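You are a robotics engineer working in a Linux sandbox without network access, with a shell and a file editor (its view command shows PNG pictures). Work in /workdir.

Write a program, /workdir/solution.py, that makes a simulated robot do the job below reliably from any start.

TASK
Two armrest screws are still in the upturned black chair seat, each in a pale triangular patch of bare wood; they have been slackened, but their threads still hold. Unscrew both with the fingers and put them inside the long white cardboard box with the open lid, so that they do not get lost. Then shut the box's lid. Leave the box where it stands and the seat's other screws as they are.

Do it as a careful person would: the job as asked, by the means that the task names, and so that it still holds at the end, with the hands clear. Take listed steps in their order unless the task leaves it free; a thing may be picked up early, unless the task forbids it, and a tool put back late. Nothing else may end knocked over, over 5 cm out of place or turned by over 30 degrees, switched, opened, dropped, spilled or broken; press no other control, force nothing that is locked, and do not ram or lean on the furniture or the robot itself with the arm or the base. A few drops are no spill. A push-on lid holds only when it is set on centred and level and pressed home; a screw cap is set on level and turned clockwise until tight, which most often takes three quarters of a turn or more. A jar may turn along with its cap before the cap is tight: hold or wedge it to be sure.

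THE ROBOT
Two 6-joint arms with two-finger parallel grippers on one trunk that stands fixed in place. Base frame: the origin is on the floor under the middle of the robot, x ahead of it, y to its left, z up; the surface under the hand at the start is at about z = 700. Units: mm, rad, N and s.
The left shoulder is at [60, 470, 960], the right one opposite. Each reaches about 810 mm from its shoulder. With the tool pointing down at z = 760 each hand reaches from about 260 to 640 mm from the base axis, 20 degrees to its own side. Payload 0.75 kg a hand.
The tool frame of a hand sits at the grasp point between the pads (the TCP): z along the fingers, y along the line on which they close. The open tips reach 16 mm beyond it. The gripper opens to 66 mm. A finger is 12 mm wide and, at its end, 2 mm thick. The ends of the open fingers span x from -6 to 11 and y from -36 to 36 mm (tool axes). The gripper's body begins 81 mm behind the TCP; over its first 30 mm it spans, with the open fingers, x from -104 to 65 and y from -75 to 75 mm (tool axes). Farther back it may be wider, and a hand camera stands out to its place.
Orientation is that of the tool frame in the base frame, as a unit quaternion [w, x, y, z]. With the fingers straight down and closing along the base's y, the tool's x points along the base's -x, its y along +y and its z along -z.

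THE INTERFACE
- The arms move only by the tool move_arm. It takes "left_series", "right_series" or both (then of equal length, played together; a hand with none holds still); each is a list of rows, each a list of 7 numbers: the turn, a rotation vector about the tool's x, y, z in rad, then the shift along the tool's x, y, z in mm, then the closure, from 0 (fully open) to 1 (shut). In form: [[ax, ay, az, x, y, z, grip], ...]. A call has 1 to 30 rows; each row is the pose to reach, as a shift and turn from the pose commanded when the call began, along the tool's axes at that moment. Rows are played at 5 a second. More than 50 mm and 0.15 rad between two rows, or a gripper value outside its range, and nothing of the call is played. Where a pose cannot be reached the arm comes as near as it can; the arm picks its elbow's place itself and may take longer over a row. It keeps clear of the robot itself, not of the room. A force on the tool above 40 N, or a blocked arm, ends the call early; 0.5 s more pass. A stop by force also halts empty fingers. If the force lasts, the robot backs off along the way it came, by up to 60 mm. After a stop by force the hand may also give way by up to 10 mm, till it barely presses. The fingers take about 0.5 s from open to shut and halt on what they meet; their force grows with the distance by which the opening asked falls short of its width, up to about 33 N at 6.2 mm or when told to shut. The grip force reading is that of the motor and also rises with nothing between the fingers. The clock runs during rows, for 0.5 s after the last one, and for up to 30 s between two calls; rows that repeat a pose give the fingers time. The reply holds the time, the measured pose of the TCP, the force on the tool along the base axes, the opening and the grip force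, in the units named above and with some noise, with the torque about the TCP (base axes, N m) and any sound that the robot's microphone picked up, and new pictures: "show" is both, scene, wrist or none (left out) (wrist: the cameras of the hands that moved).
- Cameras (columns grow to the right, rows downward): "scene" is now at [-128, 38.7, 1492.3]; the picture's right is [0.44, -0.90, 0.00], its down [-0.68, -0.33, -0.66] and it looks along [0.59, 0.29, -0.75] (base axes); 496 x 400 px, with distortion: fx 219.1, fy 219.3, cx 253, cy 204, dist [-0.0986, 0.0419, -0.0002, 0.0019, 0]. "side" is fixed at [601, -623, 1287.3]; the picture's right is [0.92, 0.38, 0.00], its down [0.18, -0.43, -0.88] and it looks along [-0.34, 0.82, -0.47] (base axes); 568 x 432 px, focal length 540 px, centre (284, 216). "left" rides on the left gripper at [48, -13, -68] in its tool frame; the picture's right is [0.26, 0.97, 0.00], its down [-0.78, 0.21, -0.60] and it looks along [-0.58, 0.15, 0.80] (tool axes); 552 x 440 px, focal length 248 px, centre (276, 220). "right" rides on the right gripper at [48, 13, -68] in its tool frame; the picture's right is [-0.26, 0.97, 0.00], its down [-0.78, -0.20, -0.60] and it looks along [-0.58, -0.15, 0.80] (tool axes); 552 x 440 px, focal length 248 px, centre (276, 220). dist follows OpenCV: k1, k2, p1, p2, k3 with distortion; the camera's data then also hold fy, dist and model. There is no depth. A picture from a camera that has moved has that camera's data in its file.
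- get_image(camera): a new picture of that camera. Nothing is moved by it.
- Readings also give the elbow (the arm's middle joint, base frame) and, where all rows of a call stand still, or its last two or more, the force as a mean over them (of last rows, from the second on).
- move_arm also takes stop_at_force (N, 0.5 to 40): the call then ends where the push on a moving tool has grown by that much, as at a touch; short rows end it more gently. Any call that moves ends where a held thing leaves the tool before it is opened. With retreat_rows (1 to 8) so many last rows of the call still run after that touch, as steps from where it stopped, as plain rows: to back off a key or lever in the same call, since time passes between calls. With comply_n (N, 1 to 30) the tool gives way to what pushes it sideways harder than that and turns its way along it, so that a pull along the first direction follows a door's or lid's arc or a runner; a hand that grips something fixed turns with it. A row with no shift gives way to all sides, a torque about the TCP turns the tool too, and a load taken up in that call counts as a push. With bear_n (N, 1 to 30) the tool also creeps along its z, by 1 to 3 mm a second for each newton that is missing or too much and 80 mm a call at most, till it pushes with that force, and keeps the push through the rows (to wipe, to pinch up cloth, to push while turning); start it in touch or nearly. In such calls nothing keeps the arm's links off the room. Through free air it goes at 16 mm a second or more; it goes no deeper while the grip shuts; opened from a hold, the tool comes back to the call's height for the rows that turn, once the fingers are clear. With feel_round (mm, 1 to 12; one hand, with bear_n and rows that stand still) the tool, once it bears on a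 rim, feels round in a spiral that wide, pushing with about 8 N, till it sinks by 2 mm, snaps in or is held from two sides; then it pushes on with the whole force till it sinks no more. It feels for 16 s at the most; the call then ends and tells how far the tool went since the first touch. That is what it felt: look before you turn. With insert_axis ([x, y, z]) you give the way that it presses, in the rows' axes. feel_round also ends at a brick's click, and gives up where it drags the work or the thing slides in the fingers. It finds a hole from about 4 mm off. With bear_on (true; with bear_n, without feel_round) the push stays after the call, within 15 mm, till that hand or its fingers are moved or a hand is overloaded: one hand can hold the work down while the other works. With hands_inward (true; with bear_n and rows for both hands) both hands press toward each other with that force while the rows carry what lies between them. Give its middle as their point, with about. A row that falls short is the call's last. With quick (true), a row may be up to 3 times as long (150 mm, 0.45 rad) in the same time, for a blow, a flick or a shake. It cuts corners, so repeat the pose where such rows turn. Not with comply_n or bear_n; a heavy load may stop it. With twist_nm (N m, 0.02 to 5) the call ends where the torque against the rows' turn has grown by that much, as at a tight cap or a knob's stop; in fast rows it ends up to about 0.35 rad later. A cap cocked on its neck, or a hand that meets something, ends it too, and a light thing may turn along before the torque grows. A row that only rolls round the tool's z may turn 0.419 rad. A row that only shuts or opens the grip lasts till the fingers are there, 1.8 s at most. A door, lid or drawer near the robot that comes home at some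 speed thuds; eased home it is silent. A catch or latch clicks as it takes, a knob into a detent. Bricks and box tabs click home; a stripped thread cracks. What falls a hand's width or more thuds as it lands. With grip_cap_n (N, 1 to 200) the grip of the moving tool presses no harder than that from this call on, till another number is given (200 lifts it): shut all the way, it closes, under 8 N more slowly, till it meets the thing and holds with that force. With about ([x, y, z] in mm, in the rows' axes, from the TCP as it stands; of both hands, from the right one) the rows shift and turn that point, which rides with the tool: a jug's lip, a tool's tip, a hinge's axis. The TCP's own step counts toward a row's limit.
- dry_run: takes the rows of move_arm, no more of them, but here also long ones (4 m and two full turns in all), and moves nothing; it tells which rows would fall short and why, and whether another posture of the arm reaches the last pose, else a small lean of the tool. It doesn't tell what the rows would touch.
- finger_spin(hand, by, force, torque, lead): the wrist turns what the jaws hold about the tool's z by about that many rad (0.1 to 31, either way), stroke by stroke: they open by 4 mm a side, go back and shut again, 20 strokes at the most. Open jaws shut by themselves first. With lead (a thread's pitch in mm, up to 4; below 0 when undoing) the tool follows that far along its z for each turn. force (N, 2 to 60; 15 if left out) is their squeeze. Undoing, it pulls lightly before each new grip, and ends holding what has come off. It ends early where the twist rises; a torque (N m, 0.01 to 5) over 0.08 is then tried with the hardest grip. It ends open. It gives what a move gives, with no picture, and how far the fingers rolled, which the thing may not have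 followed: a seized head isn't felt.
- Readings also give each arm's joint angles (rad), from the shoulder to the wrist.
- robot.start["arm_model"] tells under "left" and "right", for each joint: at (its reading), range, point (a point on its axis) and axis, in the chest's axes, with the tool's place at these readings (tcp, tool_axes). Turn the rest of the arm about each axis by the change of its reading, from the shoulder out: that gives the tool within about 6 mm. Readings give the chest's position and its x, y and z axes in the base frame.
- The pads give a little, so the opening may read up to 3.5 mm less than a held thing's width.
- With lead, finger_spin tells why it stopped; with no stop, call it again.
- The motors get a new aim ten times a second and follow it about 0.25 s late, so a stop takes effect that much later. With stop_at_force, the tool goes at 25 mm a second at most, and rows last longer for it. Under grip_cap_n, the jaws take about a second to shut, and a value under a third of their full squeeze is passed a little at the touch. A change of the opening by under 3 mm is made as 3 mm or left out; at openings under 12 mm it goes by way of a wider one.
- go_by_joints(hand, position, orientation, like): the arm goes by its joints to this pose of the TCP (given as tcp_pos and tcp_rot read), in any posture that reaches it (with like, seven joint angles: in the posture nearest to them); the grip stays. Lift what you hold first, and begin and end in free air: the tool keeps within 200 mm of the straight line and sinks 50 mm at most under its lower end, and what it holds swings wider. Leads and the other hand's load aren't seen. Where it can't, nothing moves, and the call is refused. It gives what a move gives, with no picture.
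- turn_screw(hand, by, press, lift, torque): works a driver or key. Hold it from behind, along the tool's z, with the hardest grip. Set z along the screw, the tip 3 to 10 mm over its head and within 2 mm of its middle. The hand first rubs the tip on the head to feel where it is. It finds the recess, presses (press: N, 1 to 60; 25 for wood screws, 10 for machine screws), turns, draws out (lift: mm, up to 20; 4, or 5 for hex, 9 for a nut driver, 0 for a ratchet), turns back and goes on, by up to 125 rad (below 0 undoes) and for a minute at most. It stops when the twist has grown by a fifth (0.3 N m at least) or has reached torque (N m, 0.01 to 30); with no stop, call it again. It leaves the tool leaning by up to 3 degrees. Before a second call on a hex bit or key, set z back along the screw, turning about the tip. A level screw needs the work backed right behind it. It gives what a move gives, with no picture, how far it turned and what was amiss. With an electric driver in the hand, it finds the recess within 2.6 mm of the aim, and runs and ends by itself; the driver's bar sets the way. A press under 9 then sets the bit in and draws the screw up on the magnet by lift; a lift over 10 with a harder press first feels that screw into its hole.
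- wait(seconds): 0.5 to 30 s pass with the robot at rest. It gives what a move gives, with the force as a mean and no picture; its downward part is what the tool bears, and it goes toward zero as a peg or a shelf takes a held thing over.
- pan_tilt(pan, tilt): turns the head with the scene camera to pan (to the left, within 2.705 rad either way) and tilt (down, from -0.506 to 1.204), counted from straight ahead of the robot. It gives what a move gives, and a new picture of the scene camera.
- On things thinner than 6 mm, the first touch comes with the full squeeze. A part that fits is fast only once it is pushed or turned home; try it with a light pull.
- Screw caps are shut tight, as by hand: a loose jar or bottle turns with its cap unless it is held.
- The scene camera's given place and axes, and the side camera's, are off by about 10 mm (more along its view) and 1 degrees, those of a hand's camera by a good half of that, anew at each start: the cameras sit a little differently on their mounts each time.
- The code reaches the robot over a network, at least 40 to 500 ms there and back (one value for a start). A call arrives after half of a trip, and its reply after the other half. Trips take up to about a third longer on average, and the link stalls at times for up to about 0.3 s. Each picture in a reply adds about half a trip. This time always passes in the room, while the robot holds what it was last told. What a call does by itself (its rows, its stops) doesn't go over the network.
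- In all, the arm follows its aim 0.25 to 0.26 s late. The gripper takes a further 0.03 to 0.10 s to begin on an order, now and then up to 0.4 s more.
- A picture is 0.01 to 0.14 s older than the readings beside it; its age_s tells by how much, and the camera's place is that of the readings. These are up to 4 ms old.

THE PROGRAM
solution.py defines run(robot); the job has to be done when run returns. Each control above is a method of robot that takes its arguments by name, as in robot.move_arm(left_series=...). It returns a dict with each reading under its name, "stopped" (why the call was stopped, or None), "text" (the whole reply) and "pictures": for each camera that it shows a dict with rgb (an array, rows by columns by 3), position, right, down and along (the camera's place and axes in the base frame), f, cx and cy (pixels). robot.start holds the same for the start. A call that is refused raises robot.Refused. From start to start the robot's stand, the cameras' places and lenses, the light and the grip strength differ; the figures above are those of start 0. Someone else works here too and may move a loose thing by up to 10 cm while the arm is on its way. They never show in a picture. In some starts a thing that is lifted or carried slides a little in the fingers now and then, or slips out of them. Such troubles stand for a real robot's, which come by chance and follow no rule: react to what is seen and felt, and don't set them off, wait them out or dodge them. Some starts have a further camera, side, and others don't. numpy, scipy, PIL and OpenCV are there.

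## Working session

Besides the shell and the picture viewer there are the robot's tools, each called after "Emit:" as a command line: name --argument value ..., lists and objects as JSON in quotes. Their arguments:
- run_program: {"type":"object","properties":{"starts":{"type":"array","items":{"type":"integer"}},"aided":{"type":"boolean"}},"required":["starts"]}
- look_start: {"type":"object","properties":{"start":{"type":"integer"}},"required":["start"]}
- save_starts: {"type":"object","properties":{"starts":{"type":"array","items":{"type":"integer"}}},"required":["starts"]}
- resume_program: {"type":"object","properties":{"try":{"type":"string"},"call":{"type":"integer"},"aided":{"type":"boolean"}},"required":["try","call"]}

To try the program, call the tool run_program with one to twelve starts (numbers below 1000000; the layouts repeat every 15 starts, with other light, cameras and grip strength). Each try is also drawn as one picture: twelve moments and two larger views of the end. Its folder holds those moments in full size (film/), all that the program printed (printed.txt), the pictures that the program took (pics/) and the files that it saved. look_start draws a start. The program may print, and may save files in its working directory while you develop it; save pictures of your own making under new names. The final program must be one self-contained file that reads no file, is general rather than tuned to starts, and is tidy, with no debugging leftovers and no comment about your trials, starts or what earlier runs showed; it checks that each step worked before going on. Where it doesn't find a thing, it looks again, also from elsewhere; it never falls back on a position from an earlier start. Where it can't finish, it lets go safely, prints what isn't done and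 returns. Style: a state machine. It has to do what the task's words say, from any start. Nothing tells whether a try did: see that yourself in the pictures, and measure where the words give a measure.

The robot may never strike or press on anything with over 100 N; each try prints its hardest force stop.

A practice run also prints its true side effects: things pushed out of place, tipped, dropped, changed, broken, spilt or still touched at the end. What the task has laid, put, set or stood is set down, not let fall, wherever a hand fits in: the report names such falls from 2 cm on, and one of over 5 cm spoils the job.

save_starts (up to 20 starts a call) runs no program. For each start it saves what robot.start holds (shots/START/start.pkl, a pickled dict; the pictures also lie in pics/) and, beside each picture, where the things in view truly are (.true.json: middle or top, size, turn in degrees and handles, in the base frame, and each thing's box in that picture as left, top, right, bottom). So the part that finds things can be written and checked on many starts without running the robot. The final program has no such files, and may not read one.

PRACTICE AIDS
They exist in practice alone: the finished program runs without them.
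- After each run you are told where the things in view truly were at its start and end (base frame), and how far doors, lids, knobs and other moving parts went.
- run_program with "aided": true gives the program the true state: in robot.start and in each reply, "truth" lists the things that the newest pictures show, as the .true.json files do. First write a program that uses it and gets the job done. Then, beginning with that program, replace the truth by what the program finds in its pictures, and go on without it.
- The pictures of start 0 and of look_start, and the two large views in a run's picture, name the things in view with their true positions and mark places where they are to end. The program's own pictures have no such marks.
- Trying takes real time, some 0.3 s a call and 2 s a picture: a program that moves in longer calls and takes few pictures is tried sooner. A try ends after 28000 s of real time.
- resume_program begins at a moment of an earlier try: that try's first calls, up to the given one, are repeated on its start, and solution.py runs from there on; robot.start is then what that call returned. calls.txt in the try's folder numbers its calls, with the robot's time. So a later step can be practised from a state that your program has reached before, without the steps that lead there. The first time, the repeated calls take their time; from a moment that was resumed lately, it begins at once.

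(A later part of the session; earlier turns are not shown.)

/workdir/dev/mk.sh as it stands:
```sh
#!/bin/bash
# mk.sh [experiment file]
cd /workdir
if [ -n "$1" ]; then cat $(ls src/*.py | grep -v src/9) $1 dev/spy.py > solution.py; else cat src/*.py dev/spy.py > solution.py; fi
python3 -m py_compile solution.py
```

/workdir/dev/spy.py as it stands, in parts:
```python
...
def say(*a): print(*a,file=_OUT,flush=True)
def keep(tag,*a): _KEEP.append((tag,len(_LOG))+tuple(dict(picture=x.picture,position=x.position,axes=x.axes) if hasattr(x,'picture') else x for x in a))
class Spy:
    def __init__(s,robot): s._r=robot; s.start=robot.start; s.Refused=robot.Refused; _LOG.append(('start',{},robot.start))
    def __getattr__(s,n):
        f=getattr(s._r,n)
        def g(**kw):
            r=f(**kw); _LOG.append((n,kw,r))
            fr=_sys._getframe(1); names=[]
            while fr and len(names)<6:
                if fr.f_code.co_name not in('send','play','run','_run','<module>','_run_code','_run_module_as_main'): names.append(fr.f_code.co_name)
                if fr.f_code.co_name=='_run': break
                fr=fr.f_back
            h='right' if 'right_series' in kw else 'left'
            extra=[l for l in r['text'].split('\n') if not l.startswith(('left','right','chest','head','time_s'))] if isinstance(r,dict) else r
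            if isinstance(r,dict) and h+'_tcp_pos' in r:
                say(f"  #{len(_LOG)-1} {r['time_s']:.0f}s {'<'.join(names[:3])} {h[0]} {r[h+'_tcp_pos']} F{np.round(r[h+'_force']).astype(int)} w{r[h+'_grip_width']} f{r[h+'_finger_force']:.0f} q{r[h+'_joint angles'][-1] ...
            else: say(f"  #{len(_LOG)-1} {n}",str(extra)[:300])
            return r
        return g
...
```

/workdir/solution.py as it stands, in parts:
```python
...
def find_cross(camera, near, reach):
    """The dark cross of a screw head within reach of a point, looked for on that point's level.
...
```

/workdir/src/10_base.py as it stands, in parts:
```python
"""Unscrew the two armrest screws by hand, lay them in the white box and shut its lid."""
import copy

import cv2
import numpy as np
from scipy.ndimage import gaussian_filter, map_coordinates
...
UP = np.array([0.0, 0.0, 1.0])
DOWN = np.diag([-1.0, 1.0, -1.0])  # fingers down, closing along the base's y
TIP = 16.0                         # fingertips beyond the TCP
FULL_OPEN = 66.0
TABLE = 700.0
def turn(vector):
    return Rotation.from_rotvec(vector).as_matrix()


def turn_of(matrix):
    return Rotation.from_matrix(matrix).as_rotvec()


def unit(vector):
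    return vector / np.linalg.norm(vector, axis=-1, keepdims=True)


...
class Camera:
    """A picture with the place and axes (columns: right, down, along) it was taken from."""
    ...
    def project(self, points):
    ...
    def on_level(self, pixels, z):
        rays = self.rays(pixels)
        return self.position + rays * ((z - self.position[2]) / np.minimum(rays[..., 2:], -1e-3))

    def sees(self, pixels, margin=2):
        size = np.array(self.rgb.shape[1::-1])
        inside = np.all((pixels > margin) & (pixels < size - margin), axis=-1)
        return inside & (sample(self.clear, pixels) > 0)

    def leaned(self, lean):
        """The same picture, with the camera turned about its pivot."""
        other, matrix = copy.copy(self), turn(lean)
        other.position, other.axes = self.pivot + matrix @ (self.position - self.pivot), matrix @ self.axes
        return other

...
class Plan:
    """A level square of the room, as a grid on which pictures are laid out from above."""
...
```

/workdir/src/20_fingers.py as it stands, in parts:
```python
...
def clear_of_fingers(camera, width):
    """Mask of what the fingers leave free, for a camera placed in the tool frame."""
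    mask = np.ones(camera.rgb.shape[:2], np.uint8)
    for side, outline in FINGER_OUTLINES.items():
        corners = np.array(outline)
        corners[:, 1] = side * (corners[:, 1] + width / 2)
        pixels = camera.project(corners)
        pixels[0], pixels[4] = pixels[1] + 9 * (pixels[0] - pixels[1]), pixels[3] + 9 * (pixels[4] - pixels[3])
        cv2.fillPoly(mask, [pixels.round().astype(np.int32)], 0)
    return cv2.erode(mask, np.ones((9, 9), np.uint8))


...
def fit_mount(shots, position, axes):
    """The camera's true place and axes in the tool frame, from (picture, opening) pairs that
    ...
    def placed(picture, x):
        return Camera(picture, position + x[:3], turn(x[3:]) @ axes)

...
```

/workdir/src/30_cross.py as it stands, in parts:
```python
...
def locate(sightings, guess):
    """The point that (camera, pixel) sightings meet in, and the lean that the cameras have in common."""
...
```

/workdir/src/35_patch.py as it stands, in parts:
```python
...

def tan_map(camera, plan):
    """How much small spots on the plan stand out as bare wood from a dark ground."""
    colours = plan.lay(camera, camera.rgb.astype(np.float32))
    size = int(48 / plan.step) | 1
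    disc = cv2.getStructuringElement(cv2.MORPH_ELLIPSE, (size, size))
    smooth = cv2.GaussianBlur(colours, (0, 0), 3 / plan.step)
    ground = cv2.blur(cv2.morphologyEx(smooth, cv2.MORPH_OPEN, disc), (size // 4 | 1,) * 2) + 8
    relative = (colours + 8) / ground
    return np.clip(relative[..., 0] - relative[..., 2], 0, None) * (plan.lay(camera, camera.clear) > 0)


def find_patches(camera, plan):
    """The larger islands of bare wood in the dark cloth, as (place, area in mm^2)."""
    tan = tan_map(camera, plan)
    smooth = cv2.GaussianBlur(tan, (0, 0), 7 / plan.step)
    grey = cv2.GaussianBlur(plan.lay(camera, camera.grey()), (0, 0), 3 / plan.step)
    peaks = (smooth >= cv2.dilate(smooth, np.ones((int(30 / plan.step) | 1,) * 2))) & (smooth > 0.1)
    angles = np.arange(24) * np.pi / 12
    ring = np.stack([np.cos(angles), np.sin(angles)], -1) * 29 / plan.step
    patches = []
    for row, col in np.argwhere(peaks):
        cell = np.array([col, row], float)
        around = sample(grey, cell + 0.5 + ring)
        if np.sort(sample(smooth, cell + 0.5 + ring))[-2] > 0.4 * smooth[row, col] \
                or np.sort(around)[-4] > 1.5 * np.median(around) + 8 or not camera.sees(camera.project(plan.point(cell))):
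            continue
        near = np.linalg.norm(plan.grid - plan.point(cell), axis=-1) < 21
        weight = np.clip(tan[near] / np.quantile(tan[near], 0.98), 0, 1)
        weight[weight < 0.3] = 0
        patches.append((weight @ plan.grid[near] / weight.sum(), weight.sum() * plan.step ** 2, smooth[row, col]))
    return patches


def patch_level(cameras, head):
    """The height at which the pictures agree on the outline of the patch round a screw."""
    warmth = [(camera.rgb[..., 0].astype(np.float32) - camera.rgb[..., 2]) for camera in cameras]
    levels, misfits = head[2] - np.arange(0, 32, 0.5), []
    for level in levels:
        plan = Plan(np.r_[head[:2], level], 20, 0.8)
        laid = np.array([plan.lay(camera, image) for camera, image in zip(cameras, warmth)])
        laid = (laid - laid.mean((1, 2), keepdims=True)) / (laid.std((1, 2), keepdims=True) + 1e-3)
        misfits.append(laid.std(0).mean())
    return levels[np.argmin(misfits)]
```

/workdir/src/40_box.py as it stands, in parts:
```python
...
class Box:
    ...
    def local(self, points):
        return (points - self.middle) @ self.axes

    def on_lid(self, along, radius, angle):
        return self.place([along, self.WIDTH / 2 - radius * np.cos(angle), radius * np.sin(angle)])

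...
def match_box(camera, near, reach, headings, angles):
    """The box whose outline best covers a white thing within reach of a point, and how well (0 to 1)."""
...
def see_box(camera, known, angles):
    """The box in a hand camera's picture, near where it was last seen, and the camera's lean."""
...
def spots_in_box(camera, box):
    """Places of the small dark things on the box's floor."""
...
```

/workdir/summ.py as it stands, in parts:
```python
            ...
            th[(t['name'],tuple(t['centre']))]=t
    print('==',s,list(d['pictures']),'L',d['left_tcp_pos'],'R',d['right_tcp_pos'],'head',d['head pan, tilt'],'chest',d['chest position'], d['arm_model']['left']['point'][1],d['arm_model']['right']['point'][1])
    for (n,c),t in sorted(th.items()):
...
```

```bash
cd /workdir; cat > src/60_hand.py <<'E'


# ---------------------------------------------------------------- moving a hand

class Trouble(Exception):
    """A step did not work out."""


class Hand:
    """One arm. Poses are in the frame of its readings; aim is the pose last commanded."""
    WRIST = 200.0                          # from the TCP back to the wrist
    EASY_STRETCH, FULL_STRETCH = 578, 595  # from the shoulder to the wrist

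    def __init__(self, robot, side):
        self.robot, self.side, self.reply = robot, side, robot.start
        self.shoulder = np.array([60.0, 470.0 if side == "left" else -470.0, 960.0])
        self.aim, self.aim_axes = self.position, self.axes
        self.closure = 0.0
        self.lean = np.zeros(3)  # turn from the tool's axes as read to its true ones
        camera = Camera(robot.start["pictures"][side])
        self.mount = (self.axes.T @ (camera.position - self.position), self.axes.T @ camera.axes)

    def reading(self, name):
        return self.reply[f"{self.side}_{name}"]

    @property
    def position(self):
        return np.array(self.reading("tcp_pos"), float)

    @property
    def axes(self):
        w, x, y, z = self.reading("tcp_rot")
        return Rotation.from_quat([x, y, z, w]).as_matrix()

    @property
    def width(self):
        return self.reading("grip_width")

    @property
    def wrist(self):
        return self.reading("joint angles")[-1]

    def holds(self):
        return self.closure == 1 and self.width > 2.5

    def stretch(self, position, axes):
        return np.linalg.norm(position - self.WRIST * axes[:, 2] - self.shoulder)

    def axes_for(self, position, true_axes):
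        """Axes to command so that the tool truly has these, swung outward as far as the reach asks for."""
        axes = turn(-self.lean) @ true_axes
        outward = np.cross(unit((position - self.shoulder) * [1, 1, 0]), UP)
        for angle in np.arange(0, 0.7, 0.01):
            swung = turn(angle * outward) @ axes
            if self.stretch(position, swung) < self.EASY_STRETCH:
                break
        return swung

    def send(self, rows, **options):
        """Plays rows of (turn, shift) from the aim."""
        series = [[*map(float, w), *map(float, d), self.closure] for w, d in rows]
        self.reply = self.robot.move_arm(**{f"{self.side}_series": series}, **options)
        w, d = rows[-1]
        self.aim, self.aim_axes = self.aim + self.aim_axes @ d, self.aim_axes @ turn(w)
        astray = np.linalg.norm(self.aim - self.position) > 35 or np.linalg.norm(turn_of(self.aim_axes.T @ self.axes)) > 0.25
        if self.reply["stopped"] or astray:
            self.aim, self.aim_axes = self.position, self.axes
            raise Trouble(self.reply["stopped"] or "the hand fell short of its aim")

    def play(self, poses, **options):
        if self.stretch(*poses[-1]) > max(self.FULL_STRETCH, self.stretch(self.aim, self.aim_axes) + 10):
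            raise Trouble("out of reach")
        for k in range(0, len(poses), 30):
            self.send([(turn_of(self.aim_axes.T @ axes), self.aim_axes.T @ (position - self.aim))
                       for position, axes in poses[k:k + 30]], **options)

    def move(self, position=None, axes=None, step=25.0, rest=1, **options):
        """A straight move, step mm to a row."""
        shift = np.zeros(3) if position is None else position - self.aim
        twist = np.zeros(3) if axes is None else turn_of(self.aim_axes.T @ axes)
        count = int(max(1, np.ceil(np.linalg.norm(shift) / step), np.ceil(np.linalg.norm(twist) / 0.12)))
        shares = list(np.arange(1, count + 1) / count) + [1.0] * rest
        self.play([(self.aim + t * shift, self.aim_axes @ turn(t * twist)) for t in shares], **options)

    def go(self, position, true_axes=None, **options):
        """A straight move to a pose whose axes are meant truly; they stay as they are if none are given."""
        true_axes = turn(self.lean) @ self.aim_axes if true_axes is None else true_axes
        self.move(position, self.axes_for(position, true_axes), **options)

    def travel(self, position, true_axes, height):
        """Up to a safe height, across, and down."""
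        height = max(height, position[2])
        if np.linalg.norm((position - self.aim)[:2]) > 25 or abs(self.wrist) > 2:
            if self.aim[2] < height - 3:
                self.go(np.r_[self.aim[:2], height], rest=0)
            if abs(self.wrist) > 2:
                self.roll(self.wrist)
            self.go(np.r_[position[:2], height], true_axes)
        self.go(position, true_axes, step=20, rest=2)

    def settle(self, within=1.0, tries=4):
        """Overcomes the joints' friction by briefly aiming as far past the aim as the hand is short."""
        goal, goal_axes = self.aim, self.aim_axes
        for attempt in range(tries):
            short = np.clip(goal - self.position, -9, 9)
            if np.linalg.norm(short) < within:
                break
            lean = turn(np.clip(turn_of(goal_axes @ self.axes.T), -0.03, 0.03))
            lasting = 0.5 * short if attempt else 0.0
            self.play([(goal + short, lean @ goal_axes)] * 3 + [(goal + lasting, goal_axes)])
            self.aim = goal

    def roll(self, angle, rise=0.0):
        """Turns about the fingers' axis alone, clockwise as seen from the wrist."""
        count = int(max(1, np.ceil(abs(angle) / 0.3)))
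        shares = list(np.arange(1, count + 1) / count) + [1.0]
        self.send([(np.array([0, 0, t * angle]), np.array([0, 0, -t * rise])) for t in shares])

    def open_to(self, width, rows=3, **options):
        self.closure = float(np.clip(1 - width / FULL_OPEN, 0, 1))
        self.move(rest=rows - 1, **options)

    def look(self):
        """A picture from the hand at rest, placed by the readings, the camera's mount and the lean."""
        self.move(rest=0, show="wrist")
        picture = self.reply["pictures"][self.side]
        camera = Camera(picture, self.position + self.axes @ self.mount[0], self.axes @ self.mount[1])
        camera.pivot, camera.clear = self.position, clear_of_fingers(Camera(picture, *self.mount), self.width)
        return camera.leaned(self.lean)
E
python3 - <<'E'
s=open('/workdir/src/20_fingers.py').read()
s=s.replace('''    return cv2.erode(mask''','''    if width < 16:
        for z, radius in ((7, 26), (16, 20), (26, 16)):
            cv2.circle(mask, camera.project(np.array([0.0, 0.0, z])).astype(int), radius, 0, -1)
    return cv2.erode(mask''').replace('"""Mask of what the fingers leave free, for','"""Mask of what the fingers and a screw between them leave free, for')
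open('/workdir/src/20_fingers.py','w').write(s)
E
cat > src/70_room.py <<'E'


# ---------------------------------------------------------------- room for the hand in the box

def hand_outline(width):
    """Points on the outside of the fingers, the camera and the gripper's body, in the tool frame."""
    fingers = [[x * reach, side * (width / 2 + thickness), z]
               for z, reach, thickness in ((TIP, 8, 2), (-14, 14, 15), (-35, 18, 21), (-55, 22, 26), (-75, 25, 31))
               for x in (-1, 1) for side in (-1, 1)]
    rail = [[x, y, -81] for x in (-40, 40) for y in (-75, 75)]
    ends = [[x, y, -81] for x in (-104, 65) for y in (-30, 30)]
    return np.array(fingers + rail + ends + [[58, -13, -56]], float)


def clearance(box, position, axes, width):
    """How far the hand stays from the box's walls, its rim and its open lid."""
    x, y, z = box.local(position + hand_outline(width) @ axes.T).T
    from_walls = np.minimum(Box.LENGTH / 2 - abs(x), Box.WIDTH / 2 - abs(y))
    from_lid = (Box.WIDTH / 2 - y) * np.sin(box.angle) - z * np.cos(box.angle)
    return np.maximum(from_walls, np.minimum(z, from_lid)).min()
E
cat > src/90_job.py <<'E'


# ---------------------------------------------------------------- the job

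SCREWS = 2
SCREW_LENGTH = 20.0
SEAT = TABLE + 55     # about where the top of a seat lies, until it is measured
GRIP_ABOVE = 5.0      # the TCP over the top of a gripped head
GRIP_FORCE = 25.0
WORK_OPENING = 26.0
WOUND = 2.88          # the wrist's travel to either side
PARKED = np.array([250.0, -350.0, 1070.0])
WORK_AREA = np.array([450.0, 120.0, 0.0])


class Job:
    """A state machine: each state does one step, checks it and returns the state that comes next."""

    def __init__(self, robot):
        self.robot = robot
        self.hand, self.other = Hand(robot, "left"), Hand(robot, "right")
        self.home = self.hand.position
        self.visits = Counter()
        self.box, self.calibrated = None, False
        self.patches, self.patch, self.seat = [], None, SEAT
        self.head, self.free_pull = None, None
        self.carrying, self.placed, self.lid_shut = False, [], False

    def run(self):
        limits = {self.make_room: 3, self.survey: 6, self.calibrate: 4, self.find_patch: 24, self.measure_screw: 16,
                  self.grip_screw: 30, self.carry: 10, self.shut_lid: 4, self.check_lid: 6, self.recover: 12}
        state = self.make_room
        while state:
            self.visits[state] += 1
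            if self.visits[state] > limits.get(state, 40):
                print(f"Giving up at the step '{state.__name__}'.")
                state = self.give_up
            try:
                say('STATE', state.__name__)
                state = state()
            except (Trouble, self.robot.Refused) as trouble:
                print(f"{state.__name__}: {trouble}")
                say('TROUBLE', trouble)
                state = None if state in (self.give_up, self.withdraw) else self.recover
        if len(self.placed) < SCREWS:
            print(f"Not done: {SCREWS - len(self.placed)} of the {SCREWS} armrest screws still to go into the box.")
        if not self.lid_shut:
            print("Not done: the lid is not shut.")

    def next_step(self):
        if self.box is None:
            return self.survey
        if not self.calibrated:
            return self.calibrate
        if self.carrying:
            return self.carry
        return self.find_patch if len(self.placed) < SCREWS else self.check_lid

    def safe_height(self):
        return max(self.box.top(), self.seat + 20) + 55 if self.box else TABLE + 260

    def travel(self, position, axes):
        self.hand.travel(position, axes, self.safe_height())

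    # -- getting an overview

    def make_room(self):
        self.other.go(PARKED, DOWN)
        return self.survey

    def survey(self):
        """The head camera finds the box and the bare patches of the seat."""
        if self.calibrated or self.visits[self.survey] > 1:
            self.travel(self.home + [0, 90 * (self.visits[self.survey] % 2), 0], DOWN)
        pan, tilt = self.robot.start["head pan, tilt"]
        for view in ((pan, tilt), (0.3, 0.95), (-0.3, 0.9), (0.9, 0.9)):
            camera = Camera(self.robot.pan_tilt(pan=view[0], tilt=view[1])["pictures"]["scene"])
            box, overlap = match_box(camera, WORK_AREA + UP * (TABLE + Box.HEIGHT), 560, np.arange(6) * np.pi / 3, [2.3])
            patches = find_patches(camera, Plan(WORK_AREA + UP * self.seat, 460, 2.5))
            patches.sort(key=lambda patch: (patch.strength < 0.21, np.linalg.norm(patch.place - self.hand.shoulder)))
            say('survey', box and box.values, overlap, patches[:5])
            if overlap > 0.7 and (patches or self.carrying or len(self.placed) == SCREWS):
                self.box, self.patches = box, [patch.place for patch in patches[:6]]
                return self.next_step()
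        return self.survey

    def near_end(self):
        """Which way along the box lies the end that faces the robot."""
        return -np.sign(self.box.axes[0, 0]) or 1.0

    def over_box(self):
        """Tool axes for work in the box: fingers down, closing across it, the camera toward its near end."""
        camera_side = self.near_end() * self.box.axes[:, 0]
        return np.stack([camera_side, np.cross(-UP, camera_side), -UP], -1)

    def go_to_viewpoint(self, along, across, height):
        self.travel(self.box.place([self.near_end() * along, across, height]), self.over_box())

    def view_box(self, angles=None, height=125):
        """Looks at the box anew, from other places if need be. Returns the picture that showed it."""
        for along, across, higher in ((78, 45, 0), (78, 70, 50), (60, 110, 100), (20, 110, 60)):
            self.go_to_viewpoint(along, across, height + higher)
            camera = self.hand.look()
            seen = see_box(camera, self.box, angles or [self.box.angle])
            say('box', seen and (seen[0].values[:3], np.degrees(seen[0].values[3:]), np.degrees(self.hand.lean + seen[1])))
            keep('box', camera)
            if seen:
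                self.box, self.hand.lean = seen[0], self.hand.lean + seen[1]
                return camera.leaned(seen[1])
        self.box = None
        raise Trouble("the box is not where it was")

    def calibrate(self):
        """Finds how the hand camera sits, from the fingers' outlines before the white of the box."""
        self.hand.open_to(40)
        for along, across, height in ((70, 45, 150), (60, 25, 130), (60, 70, 130)):
            self.go_to_viewpoint(along, across, height)
            camera = self.hand.look()
            mount = fit_mount([(camera.picture, self.hand.width)], *self.hand.mount)
            say('mount', mount and mount[0])
            if mount:
                self.hand.mount, self.calibrated = mount, True
                self.view_box()
                return self.next_step()
        return self.survey

    # -- taking a screw out

    def find_patch(self):
        """Hovers over the next likely place and looks for a large bare patch near it."""
        if not self.patches:
            return self.survey
        place = np.r_[self.patches.pop(0)[:2], self.seat]
        self.hand.open_to(40)
        for shift in ([0, 0, 150], [-40, 40, 230]):
            self.travel(place + shift, DOWN)
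            camera = self.hand.look()
            keep('patch', camera)
            seen = [patch.place for patch in find_patches(camera, Plan(place, 170, 1.2))
                    if patch.area > 150 and patch.strength > 0.22]
            seen.sort(key=lambda other: np.linalg.norm(other - place))
            say('patches', seen)
            if seen:
                self.patch = seen[0]
                untried = [old for old in self.patches if min(np.linalg.norm((old - new)[:2]) for new in seen) > 50]
                self.patches = seen[1:] + untried
                return self.measure_screw
        return self.find_patch

    def sight_cross(self, near, reach):
        camera = self.hand.look()
        pixel, _, contrast = find_cross(camera, near, reach)
        say('cross', camera.on_level(pixel, near[2]), contrast)
        return (camera, pixel) if contrast > 0.35 and camera.sees(pixel) else None

    def measure_screw(self):
        """Looks at the patch from three sides while winding the wrist back for the first stroke."""
        hand, head = self.hand, self.patch + UP * 16
        hand.open_to(WORK_OPENING + 8)
        hand.go(head + UP * 60, DOWN, step=15)
        hand.settle(3, 1)
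        step, sightings = (hand.wrist + WOUND) / 2, []
        for k in range(3):
            if k:
                hand.roll(step)
            sightings.append(self.sight_cross(head, 18))
            if k == 1 and not any(sightings):
                return self.find_patch
        sightings = [sighting for sighting in sightings if sighting]
        if len(sightings) < 2:
            self.patches.append(self.patch)
            return self.find_patch
        head, _, misfit = locate(sightings, head)
        level = patch_level([camera for camera, _ in sightings], head)
        say('head', head, misfit, level)
        if misfit > 4 or not 8 < head[2] - level < SCREW_LENGTH + 4:
            self.patches.append(self.patch)
            return self.find_patch
        hand.open_to(WORK_OPENING)
        hand.go(head + UP * 24, step=10)
        hand.settle(2, 2)
        sighting = self.sight_cross(head, 10)
        if sighting is None:
            return self.find_again
        self.head, lean, _ = locate(sightings + [sighting], head)
        self.seat, hand.lean = level, hand.lean + lean
        say('head', self.head, np.degrees(hand.lean))
        hand.move(hand.aim + UP * 14, step=3, rest=3)
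        self.free_pull = -hand.reading("force")[2]
        say('free pull', self.free_pull)
        return self.grip_screw

    def find_again(self):
        self.patches.insert(0, self.patch)
        return self.find_patch

    def grip_screw(self):
        """Comes down round the head by sight, and shuts the fingers on it."""
        hand = self.hand
        height = max(GRIP_ABOVE, self.seat + TIP + 3 - self.head[2])
        spin = turn(hand.lean) @ hand.aim_axes[:, 0]
        upright = turn(UP * np.arctan2(-spin[1], -spin[0])) @ DOWN
        for above, within in ((22, 3.0), (height, 1.1)):
            for _ in range(4):
                hand.go(self.head + UP * above, upright, step=5)
                hand.settle(within * 0.9)
                sighting = self.sight_cross(self.head, 9)
                if sighting is None:
                    return self.find_again
                self.head = sighting[0].on_level(sighting[1], self.head[2])
                miss = np.linalg.norm((self.head - hand.position)[:2])
                if miss < within:
                    break
        if miss > 2.5:
            return self.grip_screw
        hand.open_to(0, rows=5, grip_cap_n=GRIP_FORCE)
        say('gripped', hand.width, miss)
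        if not 8 < hand.width < 15:
            raise Trouble("the fingers missed the head")
        return self.turn_screw

    def turn_screw(self):
        """One anticlockwise stroke, as long as the wrist allows."""
        self.hand.roll(self.hand.wrist - WOUND, rise=0.9)
        if not self.hand.holds():
            raise Trouble("the head slid out of the fingers")
        return self.try_screw

    def try_screw(self):
        """A light pull tells whether the thread still holds. If so, the fingers take a new grip."""
        hand = self.hand
        aim, start = hand.aim, hand.position[2]
        for pull in np.arange(6, 25, 2.5):
            hand.move(aim + UP * pull, step=3, rest=3)
            say('pull', pull, hand.position[2] - start, hand.reading('force'))
            if -hand.reading("force")[2] > self.free_pull + 6:
                break
            if hand.position[2] - start > 5:
                self.carrying = True
                hand.move(aim + UP * 40, step=6)
                return self.carry
        hand.move(aim, step=4)
        hand.settle(1.5, 1)
        hand.open_to(WORK_OPENING)
        hand.move(aim + UP * 22, step=8)
        hand.roll(hand.wrist + WOUND)
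        self.head = self.head + UP * 0.9
        return self.grip_screw

    # -- putting it into the box

    def check_grip(self):
        if not self.hand.holds():
            raise Trouble("the screw has slipped out")

    def carry(self):
        self.check_grip()
        self.view_box()
        self.check_grip()
        return self.set_down

    def place_in_box(self):
        """A pose with the screw's foot just over the floor, the hand clear of the card and of the other screw."""
        hand, box, options = self.hand, self.box, []
        lowest = GRIP_ABOVE + SCREW_LENGTH + 3 + Box.FLOOR - Box.HEIGHT
        for along, across in itertools.product(range(-10, 95, 8), range(-12, 16, 4)):
            position = box.place([self.near_end() * along, across, lowest])
            apart = min([np.linalg.norm((position - other)[:2]) for other in self.placed] + [30])
            axes = hand.axes_for(position, self.over_box())
            for higher in range(0, 40, 4):
                room = clearance(box, position + UP * higher, turn(hand.lean) @ axes, 20)
                if room > 4 and hand.stretch(position + UP * higher, axes) < Hand.FULL_STRETCH:
                    options.append((higher - min(room, 12) - apart + 0.02 * abs(along - 60), position + UP * higher, axes, room))
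                    break
        if not options:
            raise Trouble("no place in the box can be reached")
        say('spot', [(o[0], box.local(o[1]), o[3]) for o in [min(options, key=lambda option: option[0])]])
        return min(options, key=lambda option: option[0])[1:3]

    def set_down(self):
        hand = self.hand
        position, axes = self.place_in_box()
        above = np.r_[position[:2], self.box.middle[2] + 45]
        hand.move(np.r_[position[:2], above[2] + 30], axes, step=15, rest=0)
        hand.move(above, step=10)
        hand.settle(3, 2)
        self.check_grip()
        hand.move(position + UP * 15, step=10)
        hand.settle(3, 1)
        hand.move(position, step=4)
        hand.settle(2.5, 2)
        self.check_grip()
        hand.open_to(20)
        self.carrying = False
        hand.move(above, step=12)
        hand.open_to(40)
        camera = self.view_box()
        say('spots', spots_in_box(camera, self.box), position)
        self.placed.append(position)
        return self.find_patch if len(self.placed) < SCREWS else self.shut_lid

    # -- the lid

    def shut_lid(self):
        """The fingertips come in behind the lid and sweep it round its hinge."""
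        hand, box = self.hand, self.box
        back = box.axes[:, 1]
        fingers, camera_side = -back * np.sin(0.6) - UP * np.cos(0.6), -back * np.cos(0.6) + UP * np.sin(0.6)
        true_axes = np.stack([camera_side, np.cross(fingers, camera_side), fingers], -1)

        def pose(radius, angle):
            position = box.on_lid(self.near_end() * 15, radius, angle) - TIP * fingers
            return position, hand.axes_for(position, true_axes)

        first = min(box.angle + 0.4, 3.0)
        behind = pose(Box.LID, first)[0]
        self.travel(behind - 90 * fingers, true_axes)
        hand.settle(4, 1)
        hand.go(behind, step=10)
        angles = np.arange(first, 0.08, -0.09)
        hand.play([pose(max(95, Box.LID - 8 * k), angle) for k, angle in enumerate(angles)])
        hand.go(hand.aim - 60 * fingers, step=15)
        return self.check_lid

    def check_lid(self):
        keep('lid', self.view_box(angles=[0.0, 0.8, 1.7, 2.6], height=150))
        self.lid_shut = abs(self.box.angle) < 0.06
        return self.withdraw if self.lid_shut else self.shut_lid

    # -- the end, and when things go wrong

    def back_off(self):
        hand = self.hand
        if hand.aim[2] < self.safe_height():
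            hand.go(hand.aim - 50 * hand.aim_axes[:, 2], step=10)

    def recover(self):
        hand = self.hand
        hand.move(rest=2)
        if self.carrying and not hand.holds():
            keep('slip', hand.look())
            return self.give_up
        if not self.carrying and hand.closure == 1:
            hand.open_to(WORK_OPENING)
            self.patches.insert(0, self.patch)
        self.back_off()
        return self.next_step()

    def give_up(self):
        """A screw in the fingers is laid on the seat beside its hole."""
        hand = self.hand
        if self.carrying and hand.holds():
            self.travel(np.r_[self.head[:2] + [30, 0], self.seat + GRIP_ABOVE + SCREW_LENGTH + 2], DOWN)
            hand.settle(2, 2)
        if hand.closure == 1:
            hand.open_to(WORK_OPENING)
        self.carrying = False
        self.back_off()
        return self.withdraw

    def withdraw(self):
        self.travel(self.home, DOWN)
        return None


def run(robot):
    Job(robot).run()
E
python3 - <<'E'
s=open('/workdir/src/10_base.py').read()
s=s.replace('import copy\n','import copy\nimport itertools\nfrom collections import Counter, namedtuple\n')
open('/workdir/src/10_base.py','w').write(s)
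s=open('/workdir/src/35_patch.py').read()
s=s.replace('def tan_map(','Patch = namedtuple("Patch", "place area strength")\n\n\ndef tan_map(')
s=s.replace('patches.append((weight @','patches.append(Patch(weight @').replace('"""The larger islands of bare wood in the dark cloth, as (place, area in mm^2)."""','"""The islands of bare wood in the dark cloth."""')
open('/workdir/src/35_patch.py','w').write(s)
s=open('/workdir/dev/spy.py').read()
s=s.replace("extra or '')\n","extra or '',_tr(r))\n").replace("class Spy:","""_LAST={}
def _tr(r):
    out=[]
    T=r.get('truth') or []
    for name in ('armrest screw','long white box','long white box lid','chair seat'):
        v=[(*[int(c) for c in t['centre']],t.get('tilt',t.get('now'))) for t in T if t['name']==name]
        if v and v!=_LAST.get(name): out.append(f"{name.split()[-1]}{v}"); _LAST[name]=v
    return ' '.join(out)
class Spy:""")
open('/workdir/dev/spy.py','w').write(s)
E
dev/mk.sh; wc -l solution.py
```

```text
1022 solution.py
```

Emit:
run_program --starts '[0,9]' --aided true

```text
start 0: the program ran to its end; ended at 716 s after 427 calls; force stops 0; side effects: none; picture: runs/011_start0/film.png
truly, at the start (base frame, mm): chair seat middle [463.0, 246.0, 728.0], turned -90.0 degrees; long white box lid middle [350.0, 29.0, 814.0], turned to 150.0 degrees (shut 0.0, open 150.0); armrest screw middle [287.0, 195.0, 762.0], turned -90.0 degrees; armrest screw middle [287.0, 310.0, 762.0], turned -90.0 degrees; plate screw middle [393.0, 160.0, 750.0], turned -90.0 degrees; plate screw middle [393.0, 365.0, 750.0], turned -90.0 degrees; long white box middle [350.0, -80.0, 742.0], turned 0.0 degrees; plate screw middle [535.0, 160.0, 750.0], turned -90.0 degrees; plate screw middle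 [535.0, 365.0, 750.0], turned -90.0 degrees
truly, at the end (base frame, mm): chair seat middle [460.0, 230.0, 728.0], turned -86.0 degrees; long white box lid middle [349.0, 30.0, 814.0], turned to 150.0 degrees (shut 0.0, open 150.0); armrest screw middle [289.0, 167.0, 762.0], turned -84.0 degrees; plate screw middle [539.0, 150.0, 750.0], turned -86.0 degrees; long white box middle [348.0, -79.0, 742.0], turned 0.0 degrees; armrest screw middle [254.0, -76.0, 714.0], turned 106.0 degrees
truly, parts that move: long white box lid turns from 0 (shut) to 150 (open) degrees: 150 at the start, 150 to 150 on the way, 150 at the end; tilt lock lever slides from 0 (shut) to 20 (open) mm: 0 at the start, 0 to 0 on the way, 0 at the end
turn_screw: stopped in row 7 (left hand): the held thing left the tool; the commanded pose is now the measured one
turn_screw: stopped in row 11 (left hand): the held thing left the tool; the commanded pose is now the measured one
turn_screw: stopped in row 7 (left hand): the held thing left the tool; the commanded pose is now the measured one
turn_screw: stopped in row 7 (left hand): the held thing left the tool; the commanded pose is now the measured one
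turn_screw: stopped in row 10 (left hand): the held thing left the tool; the commanded pose is now the measured one
turn_screw: stopped in row 7 (left hand): the held thing left the tool; the commanded pose is now the measured one
turn_screw: stopped in row 9 (left hand): the held thing left the tool; the commanded pose is now the measured one
turn_screw: stopped in row 8 (left hand): the held thing left the tool; the commanded pose is now the measured one
turn_screw: stopped in row 8 (left hand): the held thing left the tool; the commanded pose is now the measured one
turn_screw: stopped in row 8 (left hand): the held thing left the tool; the commanded pose is now the measured one
turn_screw: stopped in row 7 (left hand): the held thing left the tool; the commanded pose is now the measured one
turn_screw: stopped in row 11 (left hand): the held thing left the tool; the commanded pose is now the measured one
turn_screw: stopped in row 11 (left hand): the held thing left the tool; the commanded pose is now the measured one
Giving up at the step 'recover'.
Not done: 1 of the 2 armrest screws still to go into the box.
Not done: the lid is not shut.

start 9: the program ran to its end; ended at 682 s after 351 calls; force stops 0; side effects: none; picture: runs/011_start9/film.png
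truly, at the start (base frame, mm): chair seat middle [513.0, 346.0, 728.0], turned -90.0 degrees; long white box lid middle [400.0, 129.0, 814.0], turned to 150.0 degrees (shut 0.0, open 150.0); plate screw middle [443.0, 465.0, 750.0], turned -90.0 degrees; armrest screw middle [337.0, 410.0, 762.0], turned -90.0 degrees; armrest screw middle [337.0, 295.0, 762.0], turned -90.0 degrees; plate screw middle [443.0, 260.0, 750.0], turned -90.0 degrees; plate screw middle [585.0, 465.0, 750.0], turned -90.0 degrees; long white box middle [400.0, 20.0, 742.0], turned 0.0 degrees; plate screw middle [585.0, 260.0, 750.0], turned -90.0 degrees; tilt lock lever middle [616.0, 644.0, 721.0], slid to 0.0 (shut 0.0, open 20.0)
truly, at the end (base frame, mm): chair seat middle [513.0, 343.0, 728.0], turned -90.0 degrees; long white box lid middle [400.0, 18.0, 785.0], turned to -0.0 degrees (shut 0.0, open 150.0); plate screw middle [442.0, 461.0, 750.0], turned -90.0 degrees; plate screw middle [444.0, 256.0, 750.0], turned -90.0 degrees; plate screw middle [584.0, 462.0, 750.0], turned -90.0 degrees; plate screw middle [586.0, 257.0, 750.0], turned -90.0 degrees; corner screw middle [351.0, 172.0, 750.0], turned -90.0 degrees; tilt lock lever middle [616.0, 644.0, 721.0], slid to 0.0 (shut 0.0, open 20.0)
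truly, parts that move: long white box lid turns from 0 (shut) to 150 (open) degrees: 150 at the start, -0 to 150 on the way, -0 at the end; tilt lock lever slides from 0 (shut) to 20 (open) mm: 0 at the start, 0 to 0 on the way, 0 at the end
turn_screw: stopped in row 6 (left hand): the held thing left the tool; the commanded pose is now the measured one
turn_screw: stopped in row 13 (left hand): the held thing left the tool; the commanded pose is now the measured one
turn_screw: stopped in row 9 (left hand): the held thing left the tool; the commanded pose is now the measured one
turn_screw: stopped in row 16 (left hand): the held thing left the tool; the commanded pose is now the measured one
turn_screw: stopped in row 12 (left hand): the held thing left the tool; the commanded pose is now the measured one
turn_screw: stopped in row 13 (left hand): the held thing left the tool; the commanded pose is now the measured one
turn_screw: stopped in row 12 (left hand): the held thing left the tool; the commanded pose is now the measured one
turn_screw: stopped in row 8 (left hand): the held thing left the tool; the commanded pose is now the measured one
```

```bash
cd /workdir; head -105 runs/011_start9/out.txt | cut -c1-230
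```

```text
STATE make_room
  #1 4s move<go<make_room r [252.2, -349.7, 1068.9] F[9 8 4] w66.0 f0 q0.55  screw[(337, 410, 762, 0), (337, 295, 762, 0)] lid[(400, 129, 814, 150.0)] seat[(513, 346, 728, 0)]
STATE survey
  #2 5s survey l [453.9, 396.9, 1050.8] F[0 0 1] w66.0 f0 q0.18  
survey [405.   17.5 784.    0.    2.6] 0.9034356207632577 [Patch(place=array([337.2, 296.4, 755. ]), area=np.float32(283.6009), strength=np.float32(0.29818404)), Patch(place=array([700.3, 397.8, 755. ]), area=np.float32(616.6915),
STATE calibrate
  #3 8s move<open_to<calibrate l [453.9, 396.9, 1050.9] F[-3  0 -2] w40.0 f0 q0.18  
  #4 12s move<go<travel l [336.1, 65.0, 935.4] F[-10  16  -2] w40.0 f0 q0.98  screw[(337, 295, 762, 0), (337, 410, 762, 0)] box[(400, 20, 742, 0)]
  #5 13s move<go<travel l [336.1, 64.8, 935.4] F[-8 12 -1] w40.0 f0 q0.98  
  #6 14s move<look<calibrate l [336.1, 64.7, 935.4] F[-7 11 -1] w40.0 f0 q0.98  
mount [ 42.4  -9.  -56.3]
  #7 16s move<go<travel l [329.7, 63.9, 913.8] F[ 2 -1  6] w40.0 f0 q1.00  
  #8 18s move<look<view_box l [329.5, 64.0, 913.4] F[ 1 -1  5] w40.0 f0 q1.00  
box (array([401.5,  18.4, 783.9]), array([  1.8, 150.7]), array([-0.3,  0.6,  0. ]))
STATE find_patch
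  #9 20s move<open_to<find_patch l [329.3, 63.8, 912.9] F[-1  0  5] w40.0 f0 q1.00  
  #10 23s move<go<travel l [336.9, 297.9, 898.6] F[12 -9 -3] w40.0 f0 q0.57  
  #11 24s move<go<travel l [336.8, 298.1, 898.6] F[11 -8 -2] w40.0 f0 q0.57  
  #12 26s move<look<find_patch l [336.7, 298.2, 898.6] F[11 -8 -2] w40.0 f0 q0.57  
patches [array([334.5, 297.8, 755. ]), array([337.7, 408.6, 755. ])]
STATE measure_screw
  #13 27s move<open_to<measure_screw l [337.0, 298.1, 898.6] F[10 -7 -2] w34.0 f0 q0.57  
  #14 29s move<go<measure_screw l [338.5, 297.4, 836.3] F[ 1 -1  6] w34.0 f0 q0.57  
  #15 31s settle<measure_screw l [335.0, 299.3, 830.7] F[-3  0 -2] w34.0 f0 q0.58  
  #16 32s move<look<sight_cross l [335.0, 299.4, 830.7] F[-2  0 -2] w34.0 f0 q0.58  
cross [337.3 293.4 771. ] 0.7469720840454102
  #17 35s roll<measure_screw l [335.0, 300.1, 831.2] F[ 4 -2  0] w34.0 f0 q-1.14  
  #18 36s move<look<sight_cross l [334.9, 300.1, 831.2] F[ 3 -3  0] w34.0 f0 q-1.14  
cross [336.8 292.6 771. ] 0.5633306503295898
  #19 38s roll<measure_screw l [335.1, 298.9, 831.3] F[-4  3 -1] w34.0 f0 q-2.88  
  #20 40s move<look<sight_cross l [335.2, 298.9, 831.4] F[-4  2  0] w34.0 f0 q-2.88  
cross [336.3 293.5 771. ] 0.6567702293395996
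head [336.8 293.4 772.5] 0.25706227831628325 756.9903079364017
  #21 42s move<open_to<measure_screw l [335.7, 299.5, 831.3] F[ 2  0 -1] w25.9 f0 q-2.88  
  #22 44s move<go<measure_screw l [341.1, 292.8, 802.0] F[2 0 6] w25.9 f0 q-2.86  
  #23 45s settle<measure_screw l [337.3, 294.6, 796.1] F[ 2  0 -1] w25.9 f0 q-2.87  
  #24 46s move<look<sight_cross l [337.3, 294.6, 796.1] F[ 2 -1 -1] w25.9 f0 q-2.87  
cross [336.4 294.  772.5] 0.9508638381958008
head [336.3 294.3 772.5] [0.5 1.  0. ]
  #25 49s move<measure_screw l [333.9, 296.9, 802.7] F[  0  -1 -11] w25.9 f0 q-2.87  
free pull 10.6
STATE grip_screw
  #26 51s move<go<grip_screw l [340.8, 292.4, 800.5] F[ 1 -2  7] w25.9 f0 q-2.88  
  #27 53s settle<grip_screw l [336.4, 295.7, 794.5] F[ 0  0 -2] w25.9 f0 q-2.89  
  #28 54s move<look<sight_cross l [336.7, 296.0, 794.6] F[ 1 -1 -2] w25.9 f0 q-2.89  
cross [336.4 294.3 772.5] 0.9873137474060059
  #29 56s move<go<grip_screw l [339.8, 294.0, 783.0] F[0 1 6] w25.9 f0 q-2.89  
  #30 58s settle<grip_screw l [337.5, 294.4, 778.4] F[ 4 -4 -4] w25.9 f0 q-2.89  
  #31 60s settle<grip_screw l [336.1, 296.4, 777.6] F[-2  1 -3] w25.9 f0 q-2.89  
  #32 61s settle<grip_screw l [336.5, 294.8, 777.7] F[-3  4  0] w25.9 f0 q-2.88  
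  #33 62s move<look<sight_cross l [336.6, 294.7, 777.8] F[-3  3  1] w25.9 f0 q-2.88  
cross [336.2 294.  772.5] 1.1315464973449707
  #34 65s move<open_to<grip_screw l [336.3, 294.4, 777.8] F[ 1 -1  3] w11.1 f24 q-2.88  
gripped 11.1 0.8224693572761522
STATE turn_screw
  #35 67s roll<turn_screw l [341.9, 300.9, 779.0] F[-3  3 -2] w0.0 f8 q-1.33 ['stopped in row 6 (left hand): the held thing left the tool; the commanded pose is now the measured one'] screw[(336, 294, 762, 0), (336, 409, 762, 0)] 
TROUBLE stopped in row 6 (left hand): the held thing left the tool; the commanded pose is now the measured one
STATE recover
  #36 69s move<recover l [342.0, 301.1, 779.2] F[-4  2  0] w0.0 f6 q-1.33  
  #37 71s move<open_to<recover l [341.7, 301.3, 779.3] F[-4  2 -2] w25.9 f0 q-1.33  
  #38 73s move<go<back_off l [336.3, 303.4, 820.3] F[  1   0 -11] w25.9 f0 q-1.33  
STATE find_patch
  #39 74s move<open_to<find_patch l [337.0, 302.7, 821.8] F[  1   1 -10] w40.0 f0 q-1.33  
  #40 79s move<go<travel l [332.2, 299.6, 897.9] F[  2   0 -10] w40.0 f0 q0.56  
  #41 80s move<look<find_patch l [332.4, 299.4, 898.2] F[  2   0 -10] w40.0 f0 q0.56  
patches [array([332.6, 299.2, 757. ]), array([335.8, 409.6, 757. ])]
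STATE measure_screw
  #42 82s move<open_to<measure_screw l [333.1, 298.9, 899.7] F[ 8 -3 -5] w34.0 f0 q0.56  
  #43 84s move<go<measure_screw l [335.7, 297.5, 838.7] F[1 0 7] w34.0 f0 q0.56  
  #44 86s settle<measure_screw l [330.9, 299.5, 832.3] F[-4  2 -2] w34.0 f0 q0.55  
  #45 87s move<look<sight_cross l [331.1, 299.4, 832.4] F[-4  1 -2] w34.0 f0 q0.55  
cross [335.9 293.6 773. ] 0.7029738426208496
  #46 90s roll<measure_screw l [331.2, 300.1, 832.6] F[-2  2  0] w34.0 f0 q-1.15  
  #47 91s move<look<sight_cross l [331.3, 300.0, 832.6] F[-3  2  1] w34.0 f0 q-1.15  
cross [335.7 293.9 773. ] 0.5946450233459473
  #48 93s roll<measure_screw l [332.2, 299.6, 832.8] F[0 0 1] w34.0 f0 q-2.86  
  #49 94s move<look<sight_cross l [332.3, 299.6, 832.8] F[0 0 0] w34.0 f0 q-2.86  
cross [336.5 293.7 773. ] 0.7119202613830566
head [336.1 293.6 772.2] 0.665683103984918 756.6823118799641
  #50 96s move<open_to<measure_screw l [331.7, 298.9, 832.7] F[ 1 -1  0] w25.9 f0 q-2.88  
  #51 98s move<go<measure_screw l [337.7, 294.5, 801.0] F[-3  3  5] w25.9 f0 q-2.86  
  #52 100s settle<measure_screw l [335.5, 293.8, 794.8] F[-2  0 -2] w25.9 f0 q-2.86  
  #53 101s move<look<sight_cross l [335.5, 293.8, 794.9] F[-2  1 -2] w25.9 f0 q-2.86  
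cross [335.7 293.1 772.2] 0.9647097587585449
head [335.6 292.9 772.3] [-0.1  1.4  0. ]
  #54 104s move<measure_screw l [331.6, 296.6, 801.9] F[  1   0 -11] w25.9 f0 q-2.86  
free pull 11.0
STATE grip_screw
  #55 106s move<go<grip_screw l [338.6, 291.6, 798.9] F[0 1 7] w25.9 f0 q-2.83  
  #56 107s settle<grip_screw l [335.9, 292.9, 794.4] F[ 1 -1  0] w25.9 f0 q-2.83  
  #57 108s move<look<sight_cross l [335.8, 292.9, 794.4] F[ 0 -1  2] w25.9 f0 q-2.83  
cross [335.5 293.  772.3] 0.9800534248352051
  #58 111s move<go<grip_screw l [337.8, 291.5, 780.7] F[-2  2  6] w25.9 f0 q-2.83  
  #59 112s settle<grip_screw l [337.3, 291.8, 779.1] F[ 2 -2  3] w25.9 f0 q-2.83  
  #60 114s settle<grip_screw l [337.0, 292.0, 778.9] F[ 4 -3  3] w25.9 f0 q-2.83  
  #61 116s settle<grip_screw l [336.8, 292.1, 778.3] F[ 3 -3  4] w25.9 f0 q-2.83  
  #62 118s settle<grip_screw l [335.8, 292.7, 777.3] F[ 4 -2  4] w25.9 f0 q-2.83  
  #63 119s move<look<sight_cross l [335.4, 292.9, 777.1] F[ 4 -1  3] w25.9 f0 q-2.83  
cross [335.3 293.1 772.3] 1.0354995727539062
  #64 121s move<open_to<grip_screw l [335.2, 293.0, 776.9] F[-2  3  1] w10.9 f24 q-2.82  
gripped 10.9 0.2233007656638987
STATE turn_screw
  #65 126s roll<turn_screw l [336.3, 291.3, 777.2] F[ 4 -3 -4] w10.9 f24 q2.87  screw[(336, 294, 763, 0), (336, 409, 762, 0)]
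STATE try_screw
  #66 128s move<try_screw l [333.8, 293.7, 778.7] F[ 8 -5 -8] w11.1 f23 q2.87  screw[(334, 295, 764, 2), (335, 410, 762, 0)] seat[(511, 346, 728, 0)]
```

```bash
cd /workdir; cat > dev/e10.py <<'E'
def scr(L): return [(t['centre'],t['yaw'],t['tilt']) for t in L.reply['truth'] if t['name'] in('armrest screw',)][:2]
def run(robot):
    L=Hand(robot,'left'); L.closure=1
    L.look(); say('start',scr(L))
    try:
        for k in range(14):
            L.roll(-.2); L.look(); say('ccw',round((k+1)*.2,1),L.position,L.width,L.reading('finger_force'),L.reading('force'),L.reading('ft_torque'),scr(L))
    except Trouble as t: say(t)
E
dev/mk.sh dev/e10.py; grep -E "gripped|roll<turn_screw" runs/011_start0/out.txt runs/011_start9/out.txt | cut -c17-125 | sed 's/out.txt//'
```

```text
:gripped 11.1 0.9387072784966228
:  #36 60s roll<turn_screw l [291.9, 319.0, 778.7] F[1 0 1] w0.0 f25 q-1.12 ['stopped in row 7 (left h
:gripped 11.1 0.41107120304979944
:  #63 107s roll<turn_screw l [286.1, 309.5, 777.6] F[ 5 -4  0] w11.1 f19 q2.87  screw[(285, 307, 762,
:gripped 12.2 0.12039408893429236
:  #112 190s roll<turn_screw l [285.7, 203.1, 777.0] F[-1 -1  2] w0.0 f26 q-0.05 ['stopped in row 11 (
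:gripped 12.0 0.54686987985635
:  #142 238s roll<turn_screw l [296.0, 198.6, 777.8] F[ 2 -2  0] w0.0 f26 q-1.34 ['stopped in row 7 (l
:gripped 12.4 0.6209996234547395
:  #169 285s roll<turn_screw l [294.7, 198.1, 777.7] F[ 0 -1  0] w0.0 f15 q-0.99 ['stopped in row 7 (l
:gripped 12.4 0.7584067810276716
:  #196 331s roll<turn_screw l [286.6, 196.0, 777.4] F[-1  0  2] w0.0 f6 q-0.14 ['stopped in row 10 (l
:gripped 12.4 0.1387734322319624
:  #225 378s roll<turn_screw l [294.8, 192.8, 777.7] F[0 1 0] w0.0 f22 q-0.91 ['stopped in row 7 (left
:gripped 12.6 0.7893323445959106
:  #253 425s roll<turn_screw l [291.7, 192.7, 776.8] F[0 0 1] w0.0 f3 q-0.53 ['stopped in row 9 (left 
:gripped 12.4 0.7992010205051746
:  #283 474s roll<turn_screw l [294.0, 191.1, 777.0] F[1 0 2] w0.0 f12 q-0.71 ['stopped in row 8 (left
:gripped 12.6 0.6698729678189375
:  #310 519s roll<turn_screw l [294.4, 188.7, 777.5] F[ 0 -1  1] w0.0 f15 q-0.68 ['stopped in row 8 (l
:gripped 12.4 0.6326528415656124
:  #337 564s roll<turn_screw l [294.4, 187.7, 777.7] F[ 0 -1  0] w0.0 f17 q-0.86 ['stopped in row 8 (l
:gripped 12.6 0.28068933344668157
:  #367 613s roll<turn_screw l [294.7, 185.8, 777.6] F[0 0 0] w0.0 f23 q-0.94 ['stopped in row 7 (left
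:gripped 12.6 0.6635558089724374
:  #394 659s roll<turn_screw l [285.6, 184.5, 776.8] F[-1  0  3] w0.0 f26 q0.04 ['stopped in row 11 (l
:gripped 12.6 0.5383582405896301
:  #422 705s roll<turn_screw l [287.1, 180.4, 776.1] F[0 0 0] w0.0 f26 q0.00 ['stopped in row 11 (left
:gripped 11.1 0.8224693572761522
:  #35 67s roll<turn_screw l [341.9, 300.9, 779.0] F[-3  3 -2] w0.0 f8 q-1.33 ['stopped in row 6 (left
:gripped 10.9 0.2233007656638987
:  #65 126s roll<turn_screw l [336.3, 291.3, 777.2] F[ 4 -3 -4] w10.9 f24 q2.87  screw[(336, 294, 763,
:gripped 12.3 0.49987437113485544
:  #117 227s roll<turn_screw l [324.2, 409.2, 777.3] F[-1 -2  1] w0.0 f22 q0.54 ['stopped in row 13 (l
:gripped 12.2 0.4390632608023286
:  #144 277s roll<turn_screw l [330.3, 414.6, 777.6] F[-1  1  2] w0.0 f4 q-0.61 ['stopped in row 9 (le
:gripped 12.3 0.8240776857720563
:  #172 330s roll<turn_screw l [329.8, 398.3, 777.1] F[-3  1  0] w0.0 f22 q1.45 ['stopped in row 16 (l
:gripped 12.2 0.4267856813147583
:  #200 384s roll<turn_screw l [325.6, 407.6, 776.5] F[-2 -2  4] w0.0 f8 q0.51 ['stopped in row 12 (le
:gripped 12.2 0.6027456911110908
:  #228 436s roll<turn_screw l [325.2, 406.1, 775.9] F[-2 -2  3] w0.0 f3 q0.59 ['stopped in row 13 (le
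:gripped 12.2 0.3935063597123766
:  #255 486s roll<turn_screw l [325.7, 407.2, 776.5] F[-2 -2  4] w0.0 f6 q0.50 ['stopped in row 12 (le
:gripped 12.2 0.1775885640093675
:  #284 539s roll<turn_screw l [332.0, 415.6, 776.4] F[-2  1  2] w0.0 f6 q-0.64 ['stopped in row 8 (le
:gripped 11.2 0.20350915605582398
:  #311 593s roll<turn_screw l [336.1, 404.9, 776.8] F[4 1 0] w11.1 f24 q2.90  screw[(336, 406, 763, 1
```

Emit:
resume_program --try "011_start9" --call 34 --aided true

```text
start 9: the program crashed; ended at 65 s after 0 calls; force stops 0; side effects: arm screw is still touched; picture: runs/012_start9/film.png
truly, at the start (base frame, mm): chair seat middle [513.0, 346.0, 728.0], turned -90.0 degrees; long white box lid middle [400.0, 129.0, 814.0], turned to 150.0 degrees (shut 0.0, open 150.0); plate screw middle [443.0, 465.0, 750.0], turned -90.0 degrees; armrest screw middle [337.0, 410.0, 762.0], turned -90.0 degrees; armrest screw middle [337.0, 295.0, 762.0], turned -90.0 degrees; plate screw middle [443.0, 260.0, 750.0], turned -90.0 degrees; plate screw middle [585.0, 465.0, 750.0], turned -90.0 degrees; long white box middle [400.0, 20.0, 742.0], turned 0.0 degrees; plate screw middle [585.0, 260.0, 750.0], turned -90.0 degrees; tilt lock lever middle [616.0, 644.0, 721.0], slid to 0.0 (shut 0.0, open 20.0)
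truly, at the end (base frame, mm): chair seat middle [513.0, 346.0, 728.0], turned -90.0 degrees; long white box lid middle [400.0, 129.0, 814.0], turned to 150.0 degrees (shut 0.0, open 150.0); armrest screw middle [337.0, 295.0, 762.0], turned -90.0 degrees; plate screw middle [443.0, 260.0, 750.0], turned -90.0 degrees; armrest screw middle [337.0, 410.0, 762.0], turned -90.0 degrees; plate screw middle [443.0, 465.0, 750.0], turned -90.0 degrees; plate screw middle [585.0, 260.0, 750.0], turned -90.0 degrees; long white box middle [400.0, 20.0, 742.0], turned 0.0 degrees; plate screw middle [585.0, 465.0, 750.0], turned -90.0 degrees
truly, parts that move: long white box lid turns from 0 (shut) to 150 (open) degrees: 150 at the start, 150 to 150 on the way, 150 at the end; tilt lock lever slides from 0 (shut) to 20 (open) mm: 0 at the start, 0 to 0 on the way, 0 at the end
Traceback (most recent call last):
  File "solution.py", line 659, in run
    try: _run(Spy(robot))
         ~~~~^^^^^^^^^^^^
  File "solution.py", line 620, in run
    L=Hand(robot,'left'); L.closure=1
  File "solution.py", line 488, in __init__
    camera = Camera(robot.start["pictures"][side])
                    ~~~~~~~~~~~~~~~~~~~~~~~^^^^^^
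KeyError: 'left'
```

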